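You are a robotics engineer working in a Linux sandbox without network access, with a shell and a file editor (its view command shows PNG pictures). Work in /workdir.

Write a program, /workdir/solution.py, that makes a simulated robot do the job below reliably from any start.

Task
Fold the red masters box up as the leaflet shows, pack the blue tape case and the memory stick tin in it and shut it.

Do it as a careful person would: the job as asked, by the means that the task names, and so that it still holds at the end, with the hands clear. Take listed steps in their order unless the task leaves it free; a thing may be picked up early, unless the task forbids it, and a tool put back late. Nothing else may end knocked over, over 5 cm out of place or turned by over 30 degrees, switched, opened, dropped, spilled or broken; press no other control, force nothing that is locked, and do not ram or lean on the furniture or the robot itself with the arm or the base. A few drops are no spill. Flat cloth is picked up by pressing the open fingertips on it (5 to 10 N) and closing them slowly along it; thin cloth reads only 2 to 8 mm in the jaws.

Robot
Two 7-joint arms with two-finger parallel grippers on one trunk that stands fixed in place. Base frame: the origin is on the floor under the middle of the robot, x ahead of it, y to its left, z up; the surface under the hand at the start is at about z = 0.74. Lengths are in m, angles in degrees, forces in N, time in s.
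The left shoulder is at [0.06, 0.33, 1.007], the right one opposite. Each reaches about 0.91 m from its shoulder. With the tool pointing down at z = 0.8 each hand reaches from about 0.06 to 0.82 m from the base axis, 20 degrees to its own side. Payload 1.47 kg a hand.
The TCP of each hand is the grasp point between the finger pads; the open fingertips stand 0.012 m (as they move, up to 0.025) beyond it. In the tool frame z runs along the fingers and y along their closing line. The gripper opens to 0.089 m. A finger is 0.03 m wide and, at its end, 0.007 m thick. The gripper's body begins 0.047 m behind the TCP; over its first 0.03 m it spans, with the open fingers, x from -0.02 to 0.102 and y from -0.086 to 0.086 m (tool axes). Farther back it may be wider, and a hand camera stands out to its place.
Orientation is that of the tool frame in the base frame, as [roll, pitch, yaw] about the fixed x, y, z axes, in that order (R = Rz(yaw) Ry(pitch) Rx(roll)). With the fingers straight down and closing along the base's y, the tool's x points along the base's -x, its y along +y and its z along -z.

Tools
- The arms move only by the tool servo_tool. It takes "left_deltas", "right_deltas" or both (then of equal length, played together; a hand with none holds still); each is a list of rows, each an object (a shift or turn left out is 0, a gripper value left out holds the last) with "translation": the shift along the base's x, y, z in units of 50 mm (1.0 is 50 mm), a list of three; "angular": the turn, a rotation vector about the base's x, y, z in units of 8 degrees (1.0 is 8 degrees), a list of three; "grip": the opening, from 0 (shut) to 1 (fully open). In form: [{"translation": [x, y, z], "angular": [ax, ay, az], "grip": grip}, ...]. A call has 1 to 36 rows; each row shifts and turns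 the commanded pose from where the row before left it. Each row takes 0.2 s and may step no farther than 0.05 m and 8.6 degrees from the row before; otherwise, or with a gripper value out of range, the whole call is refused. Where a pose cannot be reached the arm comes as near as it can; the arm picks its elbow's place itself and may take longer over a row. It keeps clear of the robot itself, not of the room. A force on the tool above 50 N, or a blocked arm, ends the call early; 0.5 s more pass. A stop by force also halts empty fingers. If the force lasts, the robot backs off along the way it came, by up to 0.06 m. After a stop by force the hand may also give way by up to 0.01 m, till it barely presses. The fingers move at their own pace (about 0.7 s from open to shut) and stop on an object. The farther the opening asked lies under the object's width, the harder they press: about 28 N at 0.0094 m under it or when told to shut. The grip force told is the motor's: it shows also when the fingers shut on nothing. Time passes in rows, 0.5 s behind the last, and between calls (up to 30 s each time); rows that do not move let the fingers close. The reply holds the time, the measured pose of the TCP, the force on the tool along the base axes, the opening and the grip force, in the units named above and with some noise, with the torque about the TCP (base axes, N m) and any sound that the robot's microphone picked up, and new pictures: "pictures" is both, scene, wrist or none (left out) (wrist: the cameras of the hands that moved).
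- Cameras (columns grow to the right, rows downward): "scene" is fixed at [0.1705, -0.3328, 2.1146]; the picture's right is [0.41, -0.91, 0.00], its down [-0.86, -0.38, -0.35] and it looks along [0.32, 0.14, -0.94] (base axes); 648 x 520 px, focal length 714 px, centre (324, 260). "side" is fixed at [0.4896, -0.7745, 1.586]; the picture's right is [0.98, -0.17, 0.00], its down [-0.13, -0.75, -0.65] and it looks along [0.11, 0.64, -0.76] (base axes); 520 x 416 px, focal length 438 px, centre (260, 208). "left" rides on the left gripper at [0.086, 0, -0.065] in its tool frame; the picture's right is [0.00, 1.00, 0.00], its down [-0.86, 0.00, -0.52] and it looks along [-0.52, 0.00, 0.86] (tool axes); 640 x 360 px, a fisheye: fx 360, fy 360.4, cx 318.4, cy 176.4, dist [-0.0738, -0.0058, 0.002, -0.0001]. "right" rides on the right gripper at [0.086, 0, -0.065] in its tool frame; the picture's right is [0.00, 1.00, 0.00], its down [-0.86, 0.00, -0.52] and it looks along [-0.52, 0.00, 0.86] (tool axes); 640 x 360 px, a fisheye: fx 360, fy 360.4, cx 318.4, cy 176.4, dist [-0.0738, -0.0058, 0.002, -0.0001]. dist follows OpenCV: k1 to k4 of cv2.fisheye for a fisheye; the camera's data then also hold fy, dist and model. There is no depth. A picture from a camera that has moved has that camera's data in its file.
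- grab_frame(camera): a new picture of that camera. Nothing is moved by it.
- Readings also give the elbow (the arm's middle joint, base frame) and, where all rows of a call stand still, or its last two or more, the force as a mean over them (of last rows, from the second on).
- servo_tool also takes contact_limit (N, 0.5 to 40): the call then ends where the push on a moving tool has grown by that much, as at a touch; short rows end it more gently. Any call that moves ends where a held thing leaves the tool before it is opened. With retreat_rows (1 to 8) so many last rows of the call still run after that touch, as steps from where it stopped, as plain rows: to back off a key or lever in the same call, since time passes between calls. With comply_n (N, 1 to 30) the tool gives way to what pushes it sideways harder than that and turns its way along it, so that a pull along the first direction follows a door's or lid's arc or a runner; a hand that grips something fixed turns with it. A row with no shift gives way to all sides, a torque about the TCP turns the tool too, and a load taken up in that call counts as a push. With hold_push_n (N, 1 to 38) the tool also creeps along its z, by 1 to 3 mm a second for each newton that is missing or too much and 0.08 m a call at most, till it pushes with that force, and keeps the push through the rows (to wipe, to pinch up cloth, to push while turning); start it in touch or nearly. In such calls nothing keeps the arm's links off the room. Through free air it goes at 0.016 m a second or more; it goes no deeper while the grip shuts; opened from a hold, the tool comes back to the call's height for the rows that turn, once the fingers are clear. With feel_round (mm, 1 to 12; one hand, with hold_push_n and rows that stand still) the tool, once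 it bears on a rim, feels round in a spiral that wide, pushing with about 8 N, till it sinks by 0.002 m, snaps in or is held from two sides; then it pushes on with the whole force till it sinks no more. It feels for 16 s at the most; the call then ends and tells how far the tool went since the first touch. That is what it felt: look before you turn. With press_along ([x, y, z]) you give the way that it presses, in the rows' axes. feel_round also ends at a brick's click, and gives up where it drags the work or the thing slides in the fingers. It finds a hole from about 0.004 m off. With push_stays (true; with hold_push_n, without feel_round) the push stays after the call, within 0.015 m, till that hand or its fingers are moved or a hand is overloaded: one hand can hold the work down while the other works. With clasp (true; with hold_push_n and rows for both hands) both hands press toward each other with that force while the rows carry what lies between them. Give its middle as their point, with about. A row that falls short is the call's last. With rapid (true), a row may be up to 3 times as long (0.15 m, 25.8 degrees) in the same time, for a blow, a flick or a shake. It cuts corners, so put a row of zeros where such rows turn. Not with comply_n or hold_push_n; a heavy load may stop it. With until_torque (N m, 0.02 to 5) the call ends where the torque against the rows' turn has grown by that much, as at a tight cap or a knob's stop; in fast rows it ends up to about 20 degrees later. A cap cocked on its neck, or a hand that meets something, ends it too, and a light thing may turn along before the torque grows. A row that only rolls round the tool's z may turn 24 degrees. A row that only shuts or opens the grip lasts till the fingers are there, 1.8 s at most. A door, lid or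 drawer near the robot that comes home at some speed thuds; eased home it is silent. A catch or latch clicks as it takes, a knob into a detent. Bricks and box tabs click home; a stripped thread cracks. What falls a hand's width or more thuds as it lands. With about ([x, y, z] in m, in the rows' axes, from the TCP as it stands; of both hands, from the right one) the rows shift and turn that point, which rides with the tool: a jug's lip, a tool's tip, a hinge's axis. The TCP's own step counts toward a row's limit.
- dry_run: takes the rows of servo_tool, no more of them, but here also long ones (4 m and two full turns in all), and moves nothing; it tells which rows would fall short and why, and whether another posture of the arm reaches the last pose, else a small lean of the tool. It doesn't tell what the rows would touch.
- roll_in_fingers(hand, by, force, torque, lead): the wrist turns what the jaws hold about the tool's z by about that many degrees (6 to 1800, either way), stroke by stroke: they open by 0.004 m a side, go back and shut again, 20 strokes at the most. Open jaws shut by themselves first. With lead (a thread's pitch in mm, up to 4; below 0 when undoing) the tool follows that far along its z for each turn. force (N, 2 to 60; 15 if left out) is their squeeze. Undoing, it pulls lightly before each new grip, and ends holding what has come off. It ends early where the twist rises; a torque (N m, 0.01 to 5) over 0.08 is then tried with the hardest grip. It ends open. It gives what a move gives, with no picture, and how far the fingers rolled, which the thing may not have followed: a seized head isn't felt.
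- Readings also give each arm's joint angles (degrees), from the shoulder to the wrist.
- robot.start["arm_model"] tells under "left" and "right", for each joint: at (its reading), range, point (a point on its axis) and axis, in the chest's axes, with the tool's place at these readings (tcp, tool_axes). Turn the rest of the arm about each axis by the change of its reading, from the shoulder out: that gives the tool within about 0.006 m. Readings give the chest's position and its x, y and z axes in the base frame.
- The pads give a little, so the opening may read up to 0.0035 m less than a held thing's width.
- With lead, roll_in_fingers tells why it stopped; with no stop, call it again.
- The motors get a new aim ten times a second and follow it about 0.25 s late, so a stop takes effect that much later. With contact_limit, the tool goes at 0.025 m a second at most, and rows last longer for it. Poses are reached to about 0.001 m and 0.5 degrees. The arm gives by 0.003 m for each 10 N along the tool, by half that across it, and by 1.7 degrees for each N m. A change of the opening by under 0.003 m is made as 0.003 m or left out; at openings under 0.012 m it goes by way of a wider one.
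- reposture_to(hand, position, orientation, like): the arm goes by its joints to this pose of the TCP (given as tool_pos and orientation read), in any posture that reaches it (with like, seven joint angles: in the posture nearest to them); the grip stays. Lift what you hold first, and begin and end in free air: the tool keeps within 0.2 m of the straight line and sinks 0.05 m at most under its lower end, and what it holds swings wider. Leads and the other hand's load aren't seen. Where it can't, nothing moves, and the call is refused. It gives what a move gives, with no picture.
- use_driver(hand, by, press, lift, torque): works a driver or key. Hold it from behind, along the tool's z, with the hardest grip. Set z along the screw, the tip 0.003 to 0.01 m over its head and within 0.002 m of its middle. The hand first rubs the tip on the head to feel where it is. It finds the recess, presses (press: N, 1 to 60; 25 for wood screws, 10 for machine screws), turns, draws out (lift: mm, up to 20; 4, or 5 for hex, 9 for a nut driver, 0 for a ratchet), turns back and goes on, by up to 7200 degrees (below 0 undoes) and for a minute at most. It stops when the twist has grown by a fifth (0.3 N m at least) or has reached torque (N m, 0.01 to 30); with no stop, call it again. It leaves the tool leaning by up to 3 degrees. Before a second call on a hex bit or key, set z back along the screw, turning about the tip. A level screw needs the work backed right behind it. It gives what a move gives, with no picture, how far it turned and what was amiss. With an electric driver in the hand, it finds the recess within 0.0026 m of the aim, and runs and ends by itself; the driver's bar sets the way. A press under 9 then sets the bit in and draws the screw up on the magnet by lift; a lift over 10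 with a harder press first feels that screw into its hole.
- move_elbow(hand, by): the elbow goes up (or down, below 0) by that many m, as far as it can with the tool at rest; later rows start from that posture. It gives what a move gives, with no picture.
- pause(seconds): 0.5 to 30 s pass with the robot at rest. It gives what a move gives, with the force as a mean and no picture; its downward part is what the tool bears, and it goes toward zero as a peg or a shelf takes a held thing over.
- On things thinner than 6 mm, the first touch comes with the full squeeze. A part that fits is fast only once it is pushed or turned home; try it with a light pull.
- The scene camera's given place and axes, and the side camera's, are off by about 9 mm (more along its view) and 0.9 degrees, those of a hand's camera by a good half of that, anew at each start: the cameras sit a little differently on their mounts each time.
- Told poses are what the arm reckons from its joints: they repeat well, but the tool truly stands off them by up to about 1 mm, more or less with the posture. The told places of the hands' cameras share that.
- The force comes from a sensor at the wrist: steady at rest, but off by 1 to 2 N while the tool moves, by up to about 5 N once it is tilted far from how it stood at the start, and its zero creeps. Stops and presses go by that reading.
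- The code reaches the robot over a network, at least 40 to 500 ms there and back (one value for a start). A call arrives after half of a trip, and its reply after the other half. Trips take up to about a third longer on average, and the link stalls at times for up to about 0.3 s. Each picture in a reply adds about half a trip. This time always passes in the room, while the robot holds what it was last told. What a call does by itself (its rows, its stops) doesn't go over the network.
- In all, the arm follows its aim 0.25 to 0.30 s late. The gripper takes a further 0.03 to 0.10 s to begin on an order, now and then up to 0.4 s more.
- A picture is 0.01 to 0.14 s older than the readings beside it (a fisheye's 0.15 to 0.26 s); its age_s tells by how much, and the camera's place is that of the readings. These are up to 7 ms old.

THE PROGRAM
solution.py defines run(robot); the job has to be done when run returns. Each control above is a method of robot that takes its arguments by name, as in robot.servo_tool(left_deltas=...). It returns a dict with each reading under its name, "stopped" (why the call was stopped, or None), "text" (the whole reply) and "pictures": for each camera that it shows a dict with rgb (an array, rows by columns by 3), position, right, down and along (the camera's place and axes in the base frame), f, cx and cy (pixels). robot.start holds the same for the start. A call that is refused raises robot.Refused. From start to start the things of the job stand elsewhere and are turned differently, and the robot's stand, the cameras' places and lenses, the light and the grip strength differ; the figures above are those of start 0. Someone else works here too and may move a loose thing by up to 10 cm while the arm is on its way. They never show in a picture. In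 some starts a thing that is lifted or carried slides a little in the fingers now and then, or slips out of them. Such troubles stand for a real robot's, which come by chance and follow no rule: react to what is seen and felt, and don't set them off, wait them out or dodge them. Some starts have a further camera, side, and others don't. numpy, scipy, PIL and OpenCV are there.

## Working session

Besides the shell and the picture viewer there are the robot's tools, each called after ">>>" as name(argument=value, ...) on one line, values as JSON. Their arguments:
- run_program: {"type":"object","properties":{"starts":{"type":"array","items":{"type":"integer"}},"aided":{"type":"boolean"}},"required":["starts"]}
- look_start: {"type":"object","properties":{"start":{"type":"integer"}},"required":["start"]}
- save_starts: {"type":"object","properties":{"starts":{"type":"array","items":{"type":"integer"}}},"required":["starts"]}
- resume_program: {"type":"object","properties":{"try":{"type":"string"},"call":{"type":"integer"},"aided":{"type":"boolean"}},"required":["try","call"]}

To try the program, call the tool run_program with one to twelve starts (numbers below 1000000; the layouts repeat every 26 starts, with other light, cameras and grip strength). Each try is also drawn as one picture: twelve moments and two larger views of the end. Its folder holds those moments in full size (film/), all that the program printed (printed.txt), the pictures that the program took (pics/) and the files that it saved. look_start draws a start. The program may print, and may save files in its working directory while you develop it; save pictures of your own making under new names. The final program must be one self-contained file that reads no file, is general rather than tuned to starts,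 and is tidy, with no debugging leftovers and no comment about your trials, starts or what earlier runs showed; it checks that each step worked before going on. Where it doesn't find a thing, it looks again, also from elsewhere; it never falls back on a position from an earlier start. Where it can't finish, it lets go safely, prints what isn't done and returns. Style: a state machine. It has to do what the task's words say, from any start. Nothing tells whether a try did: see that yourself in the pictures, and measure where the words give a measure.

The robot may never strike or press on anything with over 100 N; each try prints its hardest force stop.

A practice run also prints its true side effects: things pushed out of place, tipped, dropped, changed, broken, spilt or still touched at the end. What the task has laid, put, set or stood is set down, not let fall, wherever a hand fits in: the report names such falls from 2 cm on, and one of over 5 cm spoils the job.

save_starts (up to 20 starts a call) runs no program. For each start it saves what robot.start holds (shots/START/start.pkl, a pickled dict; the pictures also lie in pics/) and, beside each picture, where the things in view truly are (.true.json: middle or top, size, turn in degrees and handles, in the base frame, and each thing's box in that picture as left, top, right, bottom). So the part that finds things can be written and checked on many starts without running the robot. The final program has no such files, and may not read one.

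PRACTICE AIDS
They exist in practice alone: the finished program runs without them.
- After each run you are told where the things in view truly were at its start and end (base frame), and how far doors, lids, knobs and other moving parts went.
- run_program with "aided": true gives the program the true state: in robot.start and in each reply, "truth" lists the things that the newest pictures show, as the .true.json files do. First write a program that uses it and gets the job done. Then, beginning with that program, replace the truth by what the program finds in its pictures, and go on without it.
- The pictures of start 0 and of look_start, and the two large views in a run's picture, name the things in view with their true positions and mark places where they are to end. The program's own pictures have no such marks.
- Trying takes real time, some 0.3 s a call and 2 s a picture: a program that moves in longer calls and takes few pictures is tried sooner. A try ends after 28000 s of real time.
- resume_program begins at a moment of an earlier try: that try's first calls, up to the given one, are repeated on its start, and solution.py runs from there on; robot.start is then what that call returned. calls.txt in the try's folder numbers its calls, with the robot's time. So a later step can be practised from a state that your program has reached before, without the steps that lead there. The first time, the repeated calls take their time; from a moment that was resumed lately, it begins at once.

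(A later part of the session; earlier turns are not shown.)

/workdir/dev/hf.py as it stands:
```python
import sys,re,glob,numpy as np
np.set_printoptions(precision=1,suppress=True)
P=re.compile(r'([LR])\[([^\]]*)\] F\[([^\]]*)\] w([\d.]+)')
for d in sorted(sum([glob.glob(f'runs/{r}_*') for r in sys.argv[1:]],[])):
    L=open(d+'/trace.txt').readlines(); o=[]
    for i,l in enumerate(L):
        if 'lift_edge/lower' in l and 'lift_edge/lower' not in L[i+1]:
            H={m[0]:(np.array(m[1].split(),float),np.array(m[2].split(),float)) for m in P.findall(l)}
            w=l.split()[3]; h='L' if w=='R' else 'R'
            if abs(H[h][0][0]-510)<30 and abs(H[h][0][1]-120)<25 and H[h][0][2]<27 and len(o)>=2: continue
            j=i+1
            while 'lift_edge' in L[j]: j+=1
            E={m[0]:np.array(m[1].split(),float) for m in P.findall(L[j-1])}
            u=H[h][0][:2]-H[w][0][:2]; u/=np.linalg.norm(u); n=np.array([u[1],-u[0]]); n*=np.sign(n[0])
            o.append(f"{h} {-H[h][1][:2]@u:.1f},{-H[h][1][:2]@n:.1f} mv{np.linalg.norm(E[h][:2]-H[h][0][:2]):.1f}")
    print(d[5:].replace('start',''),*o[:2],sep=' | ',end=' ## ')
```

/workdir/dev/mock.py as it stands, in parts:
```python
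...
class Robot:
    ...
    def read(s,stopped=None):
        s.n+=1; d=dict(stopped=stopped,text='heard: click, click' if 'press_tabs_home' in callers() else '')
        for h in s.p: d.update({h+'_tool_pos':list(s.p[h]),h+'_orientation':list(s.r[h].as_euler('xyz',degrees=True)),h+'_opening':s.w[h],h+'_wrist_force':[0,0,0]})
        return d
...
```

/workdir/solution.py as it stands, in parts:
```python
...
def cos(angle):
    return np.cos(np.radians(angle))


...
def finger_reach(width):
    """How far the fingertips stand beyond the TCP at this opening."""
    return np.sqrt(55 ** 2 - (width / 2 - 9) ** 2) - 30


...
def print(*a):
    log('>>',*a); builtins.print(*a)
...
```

>>> run_program(starts=[26,27,10], aided=true)

```text
start 26: the program ran to its end; ended at 544 s after 216 calls; force stops 0; side effects: none; picture: runs/088_start26/film.png
truly, at the start (base frame, m): red masters box middle [0.566, 0.004, 0.741], turned -74.0 degrees; blue tape case middle [0.537, 0.216, 0.748], turned -83.0 degrees; red masters box inside top [0.568, 0.005, 0.743], turned -74.0 degrees; memory stick tin middle [0.52, -0.261, 0.748], turned -95.0 degrees; red masters box right front ear middle [0.509, -0.127, 0.741], turned to 0.0 degrees (shut 90.0, open 0.0); red masters box right side middle [0.597, -0.102, 0.741], turned to 0.0 degrees (shut 90.0, open 0.0); red masters box left front ear middle [0.448, 0.085, 0.741], turned to 0.0 degrees (shut 90.0, open 0.0); red masters box left side middle [0.536, 0.111, 0.741], turned to 0.0 degrees (shut 90.0, open 0.0); red masters box inner wall middle [0.436, -0.033, 0.741], turned to 0.0 degrees (shut 90.0, open 0.0); red masters box wall top middle [0.457, -0.027, 0.741], turned to 0.0 degrees (shut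 90.0, open 0.0); red masters box front wall middle [0.479, -0.021, 0.741], turned to -0.0 degrees (shut 90.0, open 0.0); red masters box right back ear middle [0.683, -0.077, 0.741], turned to 0.0 degrees (shut 90.0, open 0.0); red masters box left back ear middle [0.622, 0.135, 0.741], turned to 0.0 degrees (shut 90.0, open 0.0); red masters box back wall middle [0.653, 0.029, 0.741], turned to 0.0 degrees (shut 90.0, open 0.0); red masters box left lid wing middle [0.71, 0.151, 0.741], turned to 0.0 degrees (shut 90.0, open 0.0); red masters box right lid wing middle [0.766, -0.044, 0.741], turned to 0.0 degrees (shut 90.0, open 0.0)
truly, at the end (base frame, m): red masters box middle [0.502, 0.139, 0.742], turned -90.0 degrees; blue tape case middle [0.515, 0.442, 0.748], turned 180.0 degrees; red masters box inside top [0.504, 0.139, 0.743], turned -90.0 degrees; memory stick tin middle [0.5, -0.331, 0.748], turned -90.0 degrees; red masters box right side middle [0.502, 0.047, 0.761], turned to 86.2 degrees (shut 90.0, open 0.0); red masters box right front ear middle [0.431, 0.07, 0.762], turned to 81.3 degrees (shut 90.0, open 0.0); red masters box right back ear middle [0.574, 0.068, 0.762], turned to 79.6 degrees (shut 90.0, open 0.0); red masters box back wall middle [0.593, 0.139, 0.741], turned to -0.0 degrees (shut 90.0, open 0.0); red masters box front wall middle [0.411, 0.139, 0.742], turned to 0.0 degrees (shut 90.0, open 0.0); red masters box left back ear middle [0.573, 0.211, 0.762], turned to 82.3 degrees (shut 90.0, open 0.0); red masters box left front ear middle [0.429, 0.209, 0.762], turned to 76.8 degrees (shut 90.0, open 0.0); red masters box left side middle [0.502, 0.232, 0.761], turned to 86.5 degrees (shut 90.0, open 0.0); red masters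 box wall top middle [0.389, 0.139, 0.742], turned to 0.0 degrees (shut 90.0, open 0.0); red masters box inner wall middle [0.367, 0.139, 0.742], turned to -0.0 degrees (shut 90.0, open 0.0); red masters box lid middle [0.679, 0.139, 0.742], turned to 0.0 degrees (shut 90.0, open 0.0); red masters box right lid wing middle [0.681, 0.038, 0.742], turned to 0.0 degrees (shut 90.0, open 0.0)
truly, parts that move: red masters box right front ear turns from 90 (shut) to 0 (open) degrees: 0 at the start, -27.9 to 146.3 on the way, 81.3 at the end; red masters box right side turns from 90 (shut) to 0 (open) degrees: 0 at the start, 0 to 145.9 on the way, 86.2 at the end; red masters box left front ear turns from 90 (shut) to 0 (open) degrees: 0 at the start, -27.9 to 138.5 on the way, 76.8 at the end; red masters box left side turns from 90 (shut) to 0 (open) degrees: 0 at the start, 0 to 146.4 on the way, 86.5 at the end; red masters box inner wall turns from 90 (shut) to 0 (open) degrees: 0 at the start, 0 to 0 on the way, -0 at the end; red masters box wall top turns from 90 (shut) to 0 (open) degrees: 0 at the start, 0 to 0 on the way, 0 at the end; red masters box front wall turns from 90 (shut) to 0 (open) degrees: -0 at the start, -0 to 0.1 on the way, 0 at the end; red masters box right back ear turns from 90 (shut) to 0 (open) degrees: 0 at the start, -27.8 to 143.8 on the way, 79.6 at the end

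start 27: the program ran to its end; ended at 526 s after 205 calls; force stops 0; side effects: none; picture: runs/088_start27/film.png
truly, at the start (base frame, m): red masters box middle [0.535, -0.055, 0.741], turned -92.0 degrees; blue tape case middle [0.467, 0.139, 0.748], turned -84.0 degrees; red masters box inside top [0.536, -0.055, 0.743], turned -92.0 degrees; memory stick tin middle [0.502, -0.325, 0.748], turned -86.0 degrees; red masters box left front ear middle [0.447, 0.059, 0.741], turned to 0.0 degrees (shut 90.0, open 0.0); red masters box left side middle [0.539, 0.056, 0.741], turned to 0.0 degrees (shut 90.0, open 0.0); red masters box front wall middle [0.444, -0.051, 0.741], turned to -0.0 degrees (shut 90.0, open 0.0); red masters box wall top middle [0.421, -0.05, 0.741], turned to 0.0 degrees (shut 90.0, open 0.0); red masters box right front ear middle [0.439, -0.161, 0.741], turned to 0.0 degrees (shut 90.0, open 0.0); red masters box inner wall middle [0.4, -0.049, 0.741], turned to 0.0 degrees (shut 90.0, open 0.0); red masters box right side middle [0.53, -0.165, 0.741], turned to 0.0 degrees (shut 90.0, open 0.0); red masters box left back ear middle [0.629, 0.052, 0.741], turned to 0.0 degrees (shut 90.0, open 0.0); red masters box right back ear middle [0.62, -0.168, 0.741], turned to 0.0 degrees (shut 90.0, open 0.0); red masters box back wall middle [0.625, -0.058, 0.741], turned to 0.0 degrees (shut 90.0, open 0.0); red masters box left lid wing middle [0.717, 0.04, 0.741], turned to 0.0 degrees (shut 90.0, open 0.0); red masters box right lid wing middle [0.709, -0.162, 0.741], turned to 0.0 degrees (shut 90.0, open 0.0)
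truly, at the end (base frame, m): red masters box middle [0.5, 0.141, 0.742], turned -89.0 degrees; blue tape case middle [0.524, 0.439, 0.748], turned -180.0 degrees; red masters box inside top [0.501, 0.141, 0.743], turned -89.0 degrees; memory stick tin middle [0.502, -0.325, 0.748], turned -86.0 degrees; red masters box right side middle [0.501, 0.049, 0.761], turned to 87.2 degrees (shut 90.0, open 0.0); red masters box right back ear middle [0.573, 0.071, 0.761], turned to 79.7 degrees (shut 90.0, open 0.0); red masters box right front ear middle [0.429, 0.072, 0.762], turned to 82.8 degrees (shut 90.0, open 0.0); red masters box back wall middle [0.591, 0.142, 0.742], turned to -0.0 degrees (shut 90.0, open 0.0); red masters box front wall middle [0.409, 0.14, 0.742], turned to 0.0 degrees (shut 90.0, open 0.0); red masters box left back ear middle [0.571, 0.214, 0.762], turned to 78.8 degrees (shut 90.0, open 0.0); red masters box left front ear middle [0.425, 0.211, 0.762], turned to 75.0 degrees (shut 90.0, open 0.0); red masters box left side middle [0.499, 0.234, 0.761], turned to 86.4 degrees (shut 90.0, open 0.0); red masters box wall top middle [0.387, 0.14, 0.742], turned to -0.0 degrees (shut 90.0, open 0.0); red masters box inner wall middle [0.365, 0.14, 0.742], turned to -0.0 degrees (shut 90.0, open 0.0); red masters box lid middle [0.676, 0.143, 0.742], turned to -0.0 degrees (shut 90.0, open 0.0); red masters box right lid wing middle [0.68, 0.042, 0.742], turned to 0.0 degrees (shut 90.0, open 0.0)
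truly, parts that move: red masters box left front ear turns from 90 (shut) to 0 (open) degrees: 0 at the start, -27.9 to 135.5 on the way, 75 at the end; red masters box left side turns from 90 (shut) to 0 (open) degrees: 0 at the start, 0 to 146.1 on the way, 86.4 at the end; red masters box front wall turns from 90 (shut) to 0 (open) degrees: -0 at the start, -0 to 0.1 on the way, 0 at the end; red masters box wall top turns from 90 (shut) to 0 (open) degrees: 0 at the start, 0 to 0 on the way, -0 at the end; red masters box right front ear turns from 90 (shut) to 0 (open) degrees: 0 at the start, -31.6 to 148.9 on the way, 82.8 at the end; red masters box inner wall turns from 90 (shut) to 0 (open) degrees: 0 at the start, 0 to 0 on the way, -0 at the end; red masters box right side turns from 90 (shut) to 0 (open) degrees: 0 at the start, 0 to 147.2 on the way, 87.2 at the end; red masters box left back ear turns from 90 (shut) to 0 (open) degrees: 0 at the start, -27.9 to 141.9 on the way, 78.8 at the end

start 10: the program ran to its end; ended at 570 s after 212 calls; force stops 0; side effects: none; picture: runs/088_start10/film.png
truly, at the start (base frame, m): red masters box middle [0.633, -0.098, 0.741], turned 114.0 degrees; blue tape case middle [0.489, 0.121, 0.748], turned -85.0 degrees; red masters box inside top [0.631, -0.098, 0.743], turned 114.0 degrees; memory stick tin middle [0.541, -0.359, 0.748], turned -83.0 degrees; red masters box left lid wing middle [0.512, -0.264, 0.741], turned to 0.0 degrees (shut 90.0, open 0.0); red masters box lid middle [0.472, -0.171, 0.741], turned to 0.0 degrees (shut 90.0, open 0.0); red masters box lid flap middle [0.399, -0.204, 0.741], turned to 0.0 degrees (shut 90.0, open 0.0); red masters box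 left back ear middle [0.597, -0.235, 0.741], turned to 0.0 degrees (shut 90.0, open 0.0); red masters box back wall middle [0.55, -0.135, 0.741], turned to 0.0 degrees (shut 90.0, open 0.0); red masters box right back ear middle [0.505, -0.035, 0.741], turned to 0.0 degrees (shut 90.0, open 0.0); red masters box left side middle [0.679, -0.198, 0.741], turned to 0.0 degrees (shut 90.0, open 0.0); red masters box right lid wing middle [0.428, -0.08, 0.741], turned to 0.0 degrees (shut 90.0, open 0.0); red masters box right side middle [0.587, 0.003, 0.741], turned to 0.0 degrees (shut 90.0, open 0.0); red masters box right front ear middle [0.671, 0.041, 0.741], turned to 0.0 degrees (shut 90.0, open 0.0); red masters box left front ear middle [0.762, -0.16, 0.741], turned to 0.0 degrees (shut 90.0, open 0.0); red masters box front wall middle [0.715, -0.06, 0.741], turned to -0.0 degrees (shut 90.0, open 0.0)
truly, at the end (base frame, m): red masters box middle [0.494, 0.14, 0.742], turned -89.0 degrees; blue tape case middle [0.523, 0.441, 0.748], turned 180.0 degrees; red masters box inside top [0.495, 0.14, 0.743], turned -89.0 degrees; memory stick tin middle [0.541, -0.359, 0.748], turned -83.0 degrees; red masters box right side middle [0.495, 0.047, 0.761], turned to 85.0 degrees (shut 90.0, open 0.0); red masters box right front ear middle [0.423, 0.069, 0.762], turned to 80.8 degrees (shut 90.0, open 0.0); red masters box right back ear middle [0.567, 0.069, 0.762], turned to 78.8 degrees (shut 90.0, open 0.0); red masters box front wall middle [0.403, 0.139, 0.742], turned to 0.0 degrees (shut 90.0, open 0.0); red masters box back wall middle [0.585, 0.142, 0.742], turned to 0.0 degrees (shut 90.0, open 0.0); red masters box left front ear middle [0.42, 0.209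, 0.762], turned to 79.5 degrees (shut 90.0, open 0.0); red masters box left back ear middle [0.565, 0.213, 0.762], turned to 78.1 degrees (shut 90.0, open 0.0); red masters box left side middle [0.492, 0.233, 0.761], turned to 85.8 degrees (shut 90.0, open 0.0); red masters box wall top middle [0.381, 0.139, 0.742], turned to -0.0 degrees (shut 90.0, open 0.0); red masters box inner wall middle [0.359, 0.138, 0.742], turned to -0.0 degrees (shut 90.0, open 0.0); red masters box lid middle [0.67, 0.143, 0.742], turned to -0.0 degrees (shut 90.0, open 0.0); red masters box right lid wing middle [0.674, 0.042, 0.742], turned to 0.0 degrees (shut 90.0, open 0.0)
truly, parts that move: red masters box left lid wing turns from 90 (shut) to 0 (open) degrees: 0 at the start, 0 to 0.1 on the way, 0.1 at the end; red masters box lid turns from 90 (shut) to 0 (open) degrees: 0 at the start, 0 to 0.1 on the way, -0 at the end; red masters box lid flap turns from 90 (shut) to 0 (open) degrees: 0 at the start, 0 to 0 on the way, 0 at the end; red masters box left back ear turns from 90 (shut) to 0 (open) degrees: 0 at the start, -27.5 to 141.1 on the way, 78.1 at the end; red masters box back wall turns from 90 (shut) to 0 (open) degrees: 0 at the start, -0.1 to 0 on the way, 0 at the end; red masters box right back ear turns from 90 (shut) to 0 (open) degrees: 0 at the start, -22.2 to 141.8 on the way, 78.8 at the end; red masters box left side turns from 90 (shut) to 0 (open) degrees: 0 at the start, 0 to 145.7 on the way, 85.8 at the end; red masters box right lid wing turns from 90 (shut) to 0 (open) degrees: 0 at the start, 0 to 0 on the way, 0 at the end
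```

```bash
cd /workdir; python3 dev/hf.py 088; echo; ./S 088 '^>>|STOP|Trace|Error|END|[2-9]\] call|after overfold|fit check_h' 100 | paste -s | sed 's/== 088_/\n/g; s/  */ /g'
```

```text
088_10 | R -3.6,4.4 mv0.9 | R -5.7,4.2 mv0.4 ## 088_26 | R -5.5,3.6 mv0.5 | L -4.7,2.0 mv0.5 ## 088_27 | R -5.5,4.0 mv0.4 | L -3.5,3.7 mv0.7 ## 

start10	 fit check_h 50 err [-1.6 0.4] 0.5 97 | 	 after overfold 75 RS=85 RF=-9 RB=-9	 fit check_h 106 err [ 1.5 -0.5] 0.4 93 | 	 after overfold 130 LS=86 LF=-12 LB=-12	 fit check_h 152 err [ 1. -0.8] -0.8 86 | 	 fit check_h 188 err [ 0.7 -3.2] -0.2 92 | 	END LS=86 RS=85 LF=80 RF=81 LB=78 RB=79 FW=0 WT=-0 IW=-0 BW=0 LID=-0 LW=0 RW=0 FL=0	
start26	 fit check_h 61 err [-1.2 -0.5] 0.9 98 | 	 after overfold 86 LS=86 LF=-12 LB=-12	 fit check_h 112 err [-0.6 -1.1] 0.8 94 | 	 after overfold 138 RS=86 RF=-12 RB=-12	 fit check_h 156 err [-1.3 0.1] 0.6 91 | 	 fit check_h 192 err [-1. -0.9] 1.1 95 | 	END LS=86 RS=86 LF=77 RF=81 LB=82 RB=80 FW=0 WT=0 IW=-0 BW=-0 LID=0 LW=0 RW=0 FL=0	
start27	 fit check_h 50 err [-0.3 -1.8] 0.7 97 | 	 after overfold 74 LS=86 LF=-13 LB=-13	 fit check_h 101 err [ 0.5 -1. ] 0.9 98 | 	 after overfold 127 RS=87 RF=-14 RB=-14	 fit check_h 145 err [ 0.4 -1. ] 1.0 96 | 	 fit check_h 181 err [ 0.4 -2.4] 1.4 94 | 	END LS=86 RS=87 LF=75 RF=83 LB=79 RB=80 FW=0 WT=-0 IW=-0 BW=-0 LID=-0 LW=0 RW=0 FL=0
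```

```bash
cd /workdir; ./B; cat B; python3 - <<'EOF'
import ast,re,collections
s=open('solution.py').read(); t=ast.parse(s)
use=collections.Counter()
for n in ast.walk(t):
    if isinstance(n,ast.Name) and isinstance(n.ctx,ast.Load): use[n.id]+=1
    if isinstance(n,ast.Attribute) and isinstance(n.ctx,ast.Load): use[n.attr]+=1
    if isinstance(n,ast.Constant) and isinstance(n.value,str): use[n.value]+=1
for n in ast.walk(t):
    if isinstance(n,(ast.FunctionDef,ast.ClassDef)) and not use[n.name] and not n.name.startswith('__'): print('unused def',n.name)
    if isinstance(n,ast.Name) and isinstance(n.ctx,ast.Store) and not use[n.id] and n.id!='_': print('unused name',n.id,n.lineno)
    if isinstance(n,ast.Attribute) and isinstance(n.ctx,ast.Store) and not use[n.attr]: print('unused attr',n.attr)
    if isinstance(n,ast.FunctionDef):
        loc={m.id for m in ast.walk(n) if isinstance(m,ast.Name) and isinstance(m.ctx,ast.Load)}
        for a in n.args.args:
            if a.arg not in loc and a.arg!='self': print('unused arg',n.name,a.arg)
        for m in ast.walk(n):
            if isinstance(m,ast.Name) and isinstance(m.ctx,ast.Store) and m.id not in loc and m.id!='_': print('unused local',n.name,m.id)
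L=s.split('\n'); print(len(L),[(i+1,len(l)) for i,l in enumerate(L) if len(l)>120])
print([l for l in L if '#' in l])
EOF
ls runs/08[347]*/pics/*_side.png | grep -v 000_ | cut -d/ -f2,4 | paste -s; for d in runs/08[47]*; do grep -m1 -A1 "\[clear_tin_away\]" $d/log.txt | awk 'NR==1{a=$3} NR==2{printf "%d ",$3-a}'; done
```

```text
#!/bin/bash
# build solution.py from src/, plus optional debug files
cd /workdir; cat src/*.py "$@" > solution.py; python3 -m pyflakes solution.py 2>/dev/null | head; python3 -c "import ast;ast.parse(open('solution.py').read())"
unused def run
1310 [(497, 121), (508, 126), (638, 121), (711, 121), (856, 125), (871, 123), (890, 123), (1033, 123)]
['# ---------------------------------------------------------------- hands', '# ---------------------------------------------------------------- the box', '# ---------------------------------------------------------------- seeing', "# ---------------------------------------------------------------- folding moves, in the box's frame", '# ---------------------------------------------------------------- the job', '    # looking', '    # handling the items', '    # handling the box', '    # the states']

5 5 5 5 5 5 5 5 5 5 5 5 5 5 5 5 5 5 5 
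```

```bash
cd /workdir; awk '$1>=405 && $1<=411' runs/087_start62/trace.txt | sed 's/ J\[\[.*//; s/L\[.* R\[/R[/' | cut -c1-120; awk '$1>=374 && $1<=380' runs/087_start29/trace.txt | sed 's/ R\[.*//' | cut -c1-120;  awk '$1>=26 && $1<=34' runs/087_start32/trace.txt | sed 's/ R\[.*//' | cut -c1-120; grep "item tape" runs/087_start32/log.txt | head -3
```

```text
405 967 servo R pack/pick R[ 540.3 -358.6   72. ] F[-0.3  0.1  0.2] w72.0
407 969 servo R pick/lower R[ 540.4 -358.9   73.5] F[-0.6  0.1  0.4] w72.0
408 972 servo R pick/lower R[ 539.8 -358.    26.3] F[-0.4  0.2  0.4] w72.0
409 973 servo R take/grip R[ 539.8 -358.    26.4] F[-0.4  0.2  0.4] w36.8
410 974 servo R release/grip R[ 539.8 -358.    26.4] F[-0.5  0.2  0.4] w50.8
411 976 servo R park/rise R[ 539.7 -357.7  212.8] F[-0.9  0.3  0.7] w50.8
374 944 servo L pack/pick L[520.9 440.6  68.2] F[-0.7 -0.  -0.2] w86.0
376 946 servo L pick/lower L[519.4 439.4  68.5] F[-0.7 -0.1  0.2] w86.0
377 949 servo L pick/lower L[520.5 439.1  26.6] F[-1.6  0.3  5.6] w86.7
378 951 servo L take/grip L[519.3 438.4  24. ] F[-1.1 -0.1  2.1] w49.6
379 952 servo L release/grip L[519.3 438.4  24. ] F[-0.8 -0.   0.1] w63.6
380 954 servo L park/rise L[519.3 439.2 209.9] F[-1.4 -0.2  0.6] w63.6
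26 70 servo L put_aside/pick L[443.  196.6  68.5] F[ 0.3 -0.1 -0.3] w85.7
28 72 servo L pick/lower L[444.2 193.7  69. ] F[-0.1 -0.1 -0. ] w85.7
29 75 servo L pick/lower L[444.2 193.8  24.5] F[ 0.1 -0.1  0.2] w85.7
30 77 servo L take/grip L[444.2 193.8  24.6] F[ 0.1 -0.1  0.3] w56.8
31 78 servo L put_aside/carry L[443.8 194.1  41.2] F[ 0.   0.1 -0.4] w56.8
32 80 servo L put_aside/carry L[486.3 329.7  41.6] F[ 0.5 -0.4  0.1] w50.0
33 81 servo L release/grip L[486.8 330.   41.4] F[-0.1 -0.   0.1] w63.9
34 83 servo L park/rise L[486.1 329.8 210.5] F[-0.4  0.   0.8] w63.9
  item tape case 25 444,197,12 true [441. 193.   8.] 11 tilt 0
  item tape case 37 473,297,8 true [471. 292.   8.] 9 tilt 0
  item tape case 48 520,443,1 true [517. 440.   8.] 0 tilt 0
```

```bash
cd /workdir; grep -h "raise_lid/press" runs/087*/trace.txt | sed 's/ J\[\[.*//; s/.* R\[/R[/' | awk '{printf "%s ",$0}' | sed 's/F\[[^]]*\] w0.0//g'; echo; python3 -c "
import solution as S,numpy as np
h=S.finger_reach(0); print('tip z = tcp z -',h*S.cos(20))"; for n in 497 508 638 711 856 871 890 1033; do sed -n ${n}p solution.py; done
```

```text
R[ 519.8 -103.9   62.4]  R[ 521.  -103.9   61.8]  R[ 517.  -104.8   61.6]  R[ 519.  -104.2   62. ]  R[ 514.5 -108.7   62. ]  R[ 515.3 -110.    61.2]  R[ 520.1 -107.6   62.2]  R[ 517.3 -107.3   61.8]  R[ 522.7 -106.5   61.8]  R[ 517.1 -104.1   62.6]  
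tip z = tcp z - 22.795664871445382
    start = np.array([frame.x, frame.y, frame.yaw, *[angles[name] for name in loose], *np.zeros(6 * len(mounts))], float)
            np.sum((view.project(place.to_world(points[rows] + offsets), own.get(id(view.mount))) - pixels) * normals, axis=1)
    red, green, blue = cv2.split(view.from_above(frame, item.length / 2 - 3, item.width / 2 - 3, item.height, 1)[0] + 10)
        along, normal = np.array([end * cos(angle), -side * sin(angle)]), np.array([end * sin(angle), side * cos(angle)])
    under_edge = [lid_point(angle, lid, 134.4) - 25 * np.array([sin(15), cos(15)]) for angle in np.arange(back, 76 - lid, 5)]
        return corner([x, 0, RIM + (BACK_HINGE - x) * cos(lid + 1) / sin(lid + 1)], (-width / 2, 0), -90, (lean, 0), width)
    pusher.move(box, [corner([x, 0, z], (-7, 0), -90, (lean, 0)), changed(cupped(42), cupped(42)[2] + 3)], step=5, still=2)
            pose = tip(item.frame.x, item.frame.y, 3 + floor, either_way(item.frame.yaw, 50 * hand.side), width=item.width)
```

```bash
cd /workdir && wc -l src/*.py solution.py && cat B && cat dev/ed.py
```

```text
    75 src/1_base.py
   250 src/2_hand.py
    76 src/3_box.py
   240 src/4_vision.py
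   266 src/5_folding.py
   402 src/6_job.py
  1309 solution.py
  2618 total
#!/bin/bash
# build solution.py from src/, plus optional debug files
cd /workdir; cat src/*.py "$@" > solution.py; python3 -m pyflakes solution.py 2>/dev/null | head; python3 -c "import ast;ast.parse(open('solution.py').read())"
def sub(f,a,b,n=1):
    f={'1':'src/1_base.py','2':'src/2_hand.py','3':'src/3_box.py','4':'src/4_vision.py','5':'src/5_folding.py','6':'src/6_job.py'}.get(f,f)
    s=open(f).read(); assert s.count(a)>=1,(f,a); open(f,'w').write(s.replace(a,b) if n==0 else s.replace(a,b,n))
def cut(f,a,b,new):
    f={'1':'src/1_base.py','2':'src/2_hand.py','3':'src/3_box.py','4':'src/4_vision.py','5':'src/5_folding.py','6':'src/6_job.py'}.get(f,f)
    s=open(f).read(); i=s.index(a); j=s.index(b,i); open(f,'w').write(s[:i]+new+s[j:])
```

```bash
cd /workdir && cat src/1_*.py src/2_*.py
```

```text
"""Fold the masters box, pack the tape case and the tin in it, and shut it.

Lengths are in mm, angles in degrees and forces in N; z = 0 is the table top.
The box frame has its origin in the middle of the box's floor, x toward the lid
and y toward its left side.
"""
import re
from collections import namedtuple

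import cv2
import numpy as np
from scipy.optimize import least_squares
from scipy.spatial.transform import Rotation

TABLE_HEIGHT = 740.0
FULL_OPENING = 88.9


class StepFailed(Exception):
    """A step did not have its effect; it may be tried again."""


def sin(angle):
    return np.sin(np.radians(angle))


def cos(angle):
    return np.cos(np.radians(angle))


def wrap(angle, middle=0.0):
    return (angle - middle + 180) % 360 - 180 + middle


def either_way(angle, wanted):
    """This direction or the opposite one, whichever is nearer to the wanted one."""
    return angle + 180 * round((wanted - angle) / 180)


def turn_z(angle):
    return Rotation.from_euler('z', angle, degrees=True)


def to_mm(position):
    return np.array(position) * 1000 - [0, 0, TABLE_HEIGHT]


def to_metres(point):
    return list((point + [0, 0, TABLE_HEIGHT]) / 1000)


class Frame:
    """A place and a heading on the table."""

    def __init__(self, x=0.0, y=0.0, yaw=0.0):
        self.x, self.y, self.yaw = x, y, yaw
        self.origin = np.array([x, y, 0.0])
        self.turn = turn_z(yaw)
        self.matrix = self.turn.as_matrix()

    def to_world(self, points):
        return np.asarray(points, float) @ self.matrix.T + self.origin

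    def to_local(self, points):
        return (np.asarray(points, float) - self.origin) @ self.matrix

    def distance(self, other):
        return np.hypot(self.x - other.x, self.y - other.y)

    def near(self, other, distance, angle):
        return self.distance(other) < distance and abs(wrap(self.yaw - other.yaw)) < angle


WORLD = Frame()


# ---------------------------------------------------------------- hands

def tip(x, y, z, azimuth, lean=(0, 0), width=0):
    """A hand pose: the middle of the fingertips, the way that the camera stands out,
    the lean of the hand's upper end toward x and y, and the opening."""
    return np.array([x, y, z, azimuth, *lean, width], float)


def lean_turn(lean):
    return Rotation.from_rotvec(np.radians([-lean[1], lean[0], 0]))


def corner(point, offset, azimuth, lean=(0, 0), width=0):
    """The pose that brings the spot at a level offset from the fingertips' middle to a point."""
    middle = np.array(point, float) - lean_turn(lean).apply([*offset, 0])
    return tip(*middle, azimuth, lean, width)


def changed(pose, z=None, width=None):
    pose = pose.copy()
    if z is not None:
        pose[2] = z
    if width is not None:
        pose[6] = width
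    return pose


def finger_reach(width):
    """How far the fingertips stand beyond the TCP at this opening."""
    return np.sqrt(55 ** 2 - (width / 2 - 9) ** 2) - 30


def widened(pose, width):
    """An upright pose with another opening and the same TCP."""
    return changed(pose, pose[2] + finger_reach(pose[6]) - finger_reach(width), width)


class Hand:
    """One arm. Paths are lists of tip poses in a frame."""

    FINGERS_DOWN = Rotation.from_euler('x', 180, degrees=True)
    STILL = {'translation': [0, 0, 0]}

    def __init__(self, robot, name):
        self.robot, self.name = robot, name
        self.side = 1 if name == 'left' else -1
        self.shoulder = np.array([60.0, 330.0 * self.side])
        self.mid_azimuth = -35 * self.side
        self.parking = tip(300, 450 * self.side, 220, 90 * self.side)
        self.reading = robot.start
        self.clicks = 0
        self.holding = False
        self.load = None
        self.width = self.opening()
        self.aim = self.tool()

    def tool(self):
        return (to_mm(self.reading[self.name + '_tool_pos']),
                Rotation.from_euler('xyz', self.reading[self.name + '_orientation'], degrees=True))

    def opening(self):
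        return self.reading[self.name + '_opening'] * 1000

    def force(self, frame):
        force = self.reading.get(self.name + '_mean force', self.reading[self.name + '_wrist_force'])
        return np.array(force) @ frame.matrix

    def measured(self, frame):
        return self._pose_of(frame, *self.tool(), self.opening())

    def aimed(self, frame):
        return self._pose_of(frame, *self.aim, self.width)

    def nearest_in_reach(self, frame, x, y):
        offset = frame.to_world([x, y, 0])[:2] - self.shoulder
        return frame.to_local([*(self.shoulder + offset * min(1, 660 / np.linalg.norm(offset))), 0])[:2]

    def _pose_of(self, frame, tcp, turn, width):
        middle = frame.to_local(tcp + turn.apply([0, 0, finger_reach(width)]))
        local = frame.turn.inv() * turn
        up = local.apply([0, 0, -1])
        lean = up[:2] * np.degrees(np.arccos(min(1, up[2]))) / max(1e-9, np.hypot(*up[:2]))
        out = (lean_turn(lean).inv() * local).apply([1, 0, 0])
        azimuth = wrap(np.degrees(np.arctan2(out[1], out[0])), self.mid_azimuth - frame.yaw)
        return tip(*middle, azimuth, lean, width)

    def _tool_at(self, frame, pose):
        turn = frame.turn * lean_turn(pose[4:6]) * turn_z(pose[3]) * self.FINGERS_DOWN
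        return frame.to_world(pose[:3]) - turn.apply([0, 0, finger_reach(pose[6])]), turn

    def _servo(self, rows, **options):
        self.reading = self.robot.servo_tool(**{self.name + '_deltas': rows}, **options)
        self.clicks += sum(line.count('click') for line in self.reading['text'].split('\n') if 'heard' in line)
        return self.reading['stopped']

    def move(self, frame, path, step=45, still=0, **options):
        """Follow the path in rows of at most step mm. Tells whether a touch ended it."""
        poses, last = [], self.aimed(frame)
        for pose in np.atleast_2d(path).copy():
            pose[3] = wrap(pose[3], self.mid_azimuth - frame.yaw)
            change = pose - last
            travel = np.linalg.norm(change[:3]) + 0.45 * np.linalg.norm(change[4:6])
            count = int(np.ceil(max(travel / step, np.linalg.norm(change[3:6]) / 8, 1) - 1e-6))
            poses += [last + change * (i + 1) / count for i in range(count)]
            last = pose
        return self._follow([(*self._tool_at(frame, p), p[6]) for p in poses + [last] * still], **options)

    def _follow(self, targets, **options):
        while targets:
            rows, taken = [], []
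            while targets and len(rows) < 36:
                tcp, turn, width = targets.pop(0)
                shift = (tcp - self.aim[0]) / 50
                twist = np.degrees((turn * self.aim[1].inv()).as_rotvec()) / 8
                count = int(max(np.linalg.norm(shift), np.linalg.norm(twist) / 1.05)) + 1
                if rows and len(rows) + count > 36:
                    targets.insert(0, (tcp, turn, width))
                    break
                row = {'translation': list(shift / count), 'angular': list(twist / count)}
                if abs(width - self.width) > 1e-6:
                    row['grip'] = float(np.clip(width / FULL_OPENING, 0, 1))
                rows += [row] * count
                taken += [(tcp, turn, width)] * count
                self.aim, self.width = (tcp, turn), width
            stopped = self._servo(rows, **options)
            if not stopped and 'out of reach' not in self.reading['text']:
                continue
            self.aim = self.tool()
            if stopped and 'as was asked' in stopped:
                return True
            self.width = self.opening()
            if not stopped or 'held thing left' not in stopped:
                raise StepFailed(f'the {self.name} arm {stopped or "cannot reach"}')
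            self.check_load()
            row = int(re.search(r'row (\d+)', stopped).group(1))
            targets = taken[min(row, len(taken)) - 1:] + targets
        return False

    def fly(self, frame, path, **options):
        """Move through free air, and count from where the hand then truly stands."""
        self.move(frame, path, still=2, **options)
        self.aim = self.tool()

    def travel(self, frame, pose, height=110):
        """Go up to this height at least, across, and down to a pose in free air."""
        if self.holding:
            self.rise()
        here = self.aimed(frame)
        self.fly(frame, [changed(here, max(here[2], height)), changed(pose, max(pose[2], height)), pose])

    def lower(self, frame, pose):
        """Come down from above to a pose between things, gently on the last part."""
        above = changed(pose, max(55, pose[2] + 15))
        self.travel(frame, above, min(110, max(above[2], self.aimed(frame)[2])))
        if self.move(frame, pose, still=2, contact_limit=7):
            raise StepFailed(f'the {self.name} hand met something on its way down')

    def grip(self, width):
        self._follow([(*self.aim, width)] * 3)

    def take(self, width, thickness):
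        """Close to this width on a thing of this thickness."""
        self.grip(width)
        self.load = thickness
        self.check_load()

    def check_load(self):
        if self.load and abs(self.opening() - self.load) > min(3.5, 0.7 * self.load):
            self.release()
            raise StepFailed(f'the {self.name} hand does not hold its load')

    def release(self):
        width, self.load = max(36, self.opening() + 14), None
        self.grip(min(width, FULL_OPENING))

    def set_down(self):
        """Lower the load, if there is one, till it stands on something, and let go of it."""
        if self.load:
            self.move(WORLD, changed(self.aimed(WORLD), 0), contact_limit=5)
            self.release()

    def park(self, height=110):
        if np.linalg.norm(self.aimed(WORLD)[:3] - self.parking[:3]) > 10:
            try:
                self.rise(height)
                self.travel(WORLD, self.parking)
            except StepFailed:
                self.reposture(self.parking)

    def wait(self, seconds):
        self.reading = self.robot.pause(seconds=seconds)

    def press(self, force, give=0.23, brace=(0, 0, 0)):
        """Bear down on what lies just under the fingertips, and keep that push up. The arm gives outward
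        under it (mm for each N), which a shift toward the shoulder makes up for. brace is a further shift,
        against a push that is to come."""
        inward = np.array([*(self.shoulder - self.aim[0][:2]), 0])
        shift = {'translation': list((inward / np.linalg.norm(inward) * give * force + brace) / 50 / 6)}
        self.holding = True
        stopped = self._servo([self.STILL] * 3 + [shift] * 6 + [self.STILL] * 3,
                              hold_push_n=force, push_stays=True, press_along=[0, 0, -1])
        self.aim = self.tool()
        if stopped:
            raise StepFailed(f'the {self.name} arm {stopped}')

    def rise(self, z=110):
        """Go straight up to this height, if the hand is under it."""
        pose = self.aimed(WORLD)
        for _ in range(2 if self.holding else 1):
            self.fly(WORLD, changed(pose, z=max(z, pose[2])))
        self.holding = False

    def slide_with(self, frame, stations):
        """Take what the hand pinches, which stands at frame, through these frames."""
        pose, targets = self.aimed(frame), []
        for goal in stations:
            change = np.array([goal.x - frame.x, goal.y - frame.y, goal.yaw - frame.yaw])
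            count = int(max(np.hypot(*change[:2]) / 15, abs(change[2]) / 4)) + 1
            for i in range(count):
                between = Frame(*([frame.x, frame.y, frame.yaw] + change * (i + 1) / count))
                targets.append((*self._tool_at(between, pose), self.width))
            frame = goal
        self._follow(targets)

    def reposture(self, pose):
        """Go to a pose by the joints, with the elbow up and the wrist in the middle of its range."""
        tcp, turn = self._tool_at(WORLD, pose)
        like = self._joints_for(np.array(to_metres(tcp)), turn, [35, 10, 0, 110, 0, 60, self.side * pose[3] + 35])
        self.reading = self.robot.reposture_to(hand=self.name, position=to_metres(tcp), like=like,
                                               orientation=list(turn.as_euler('xyz', degrees=True)))
        self.aim = self.tool()

    def _joints_for(self, position, turn, seed):
        start = self.robot.start
        model = start['arm_model'][self.name]
        chest, axes = np.array(start['chest position']), np.array(start['chest axes'])
        points, directions = np.array(model['point']) @ axes + chest, np.array(model['axis']) @ axes
        directions /= np.linalg.norm(directions, axis=1)[:, None]

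        def error(joints):
            tcp = np.array(model['tcp']) @ axes + chest
            tool = Rotation.from_matrix((np.array(model['tool_axes']) @ axes).T)
            for i in reversed(range(7)):
                joint = Rotation.from_rotvec(directions[i] * np.radians(joints[i] - model['at'][i]))
                tcp, tool = joint.apply(tcp - points[i]) + points[i], joint * tool
            return np.r_[tcp - position, 0.3 * (tool * turn.inv()).as_rotvec(), 1e-4 * (joints - seed)]

        return list(least_squares(error, np.array(seed, float)).x)
```

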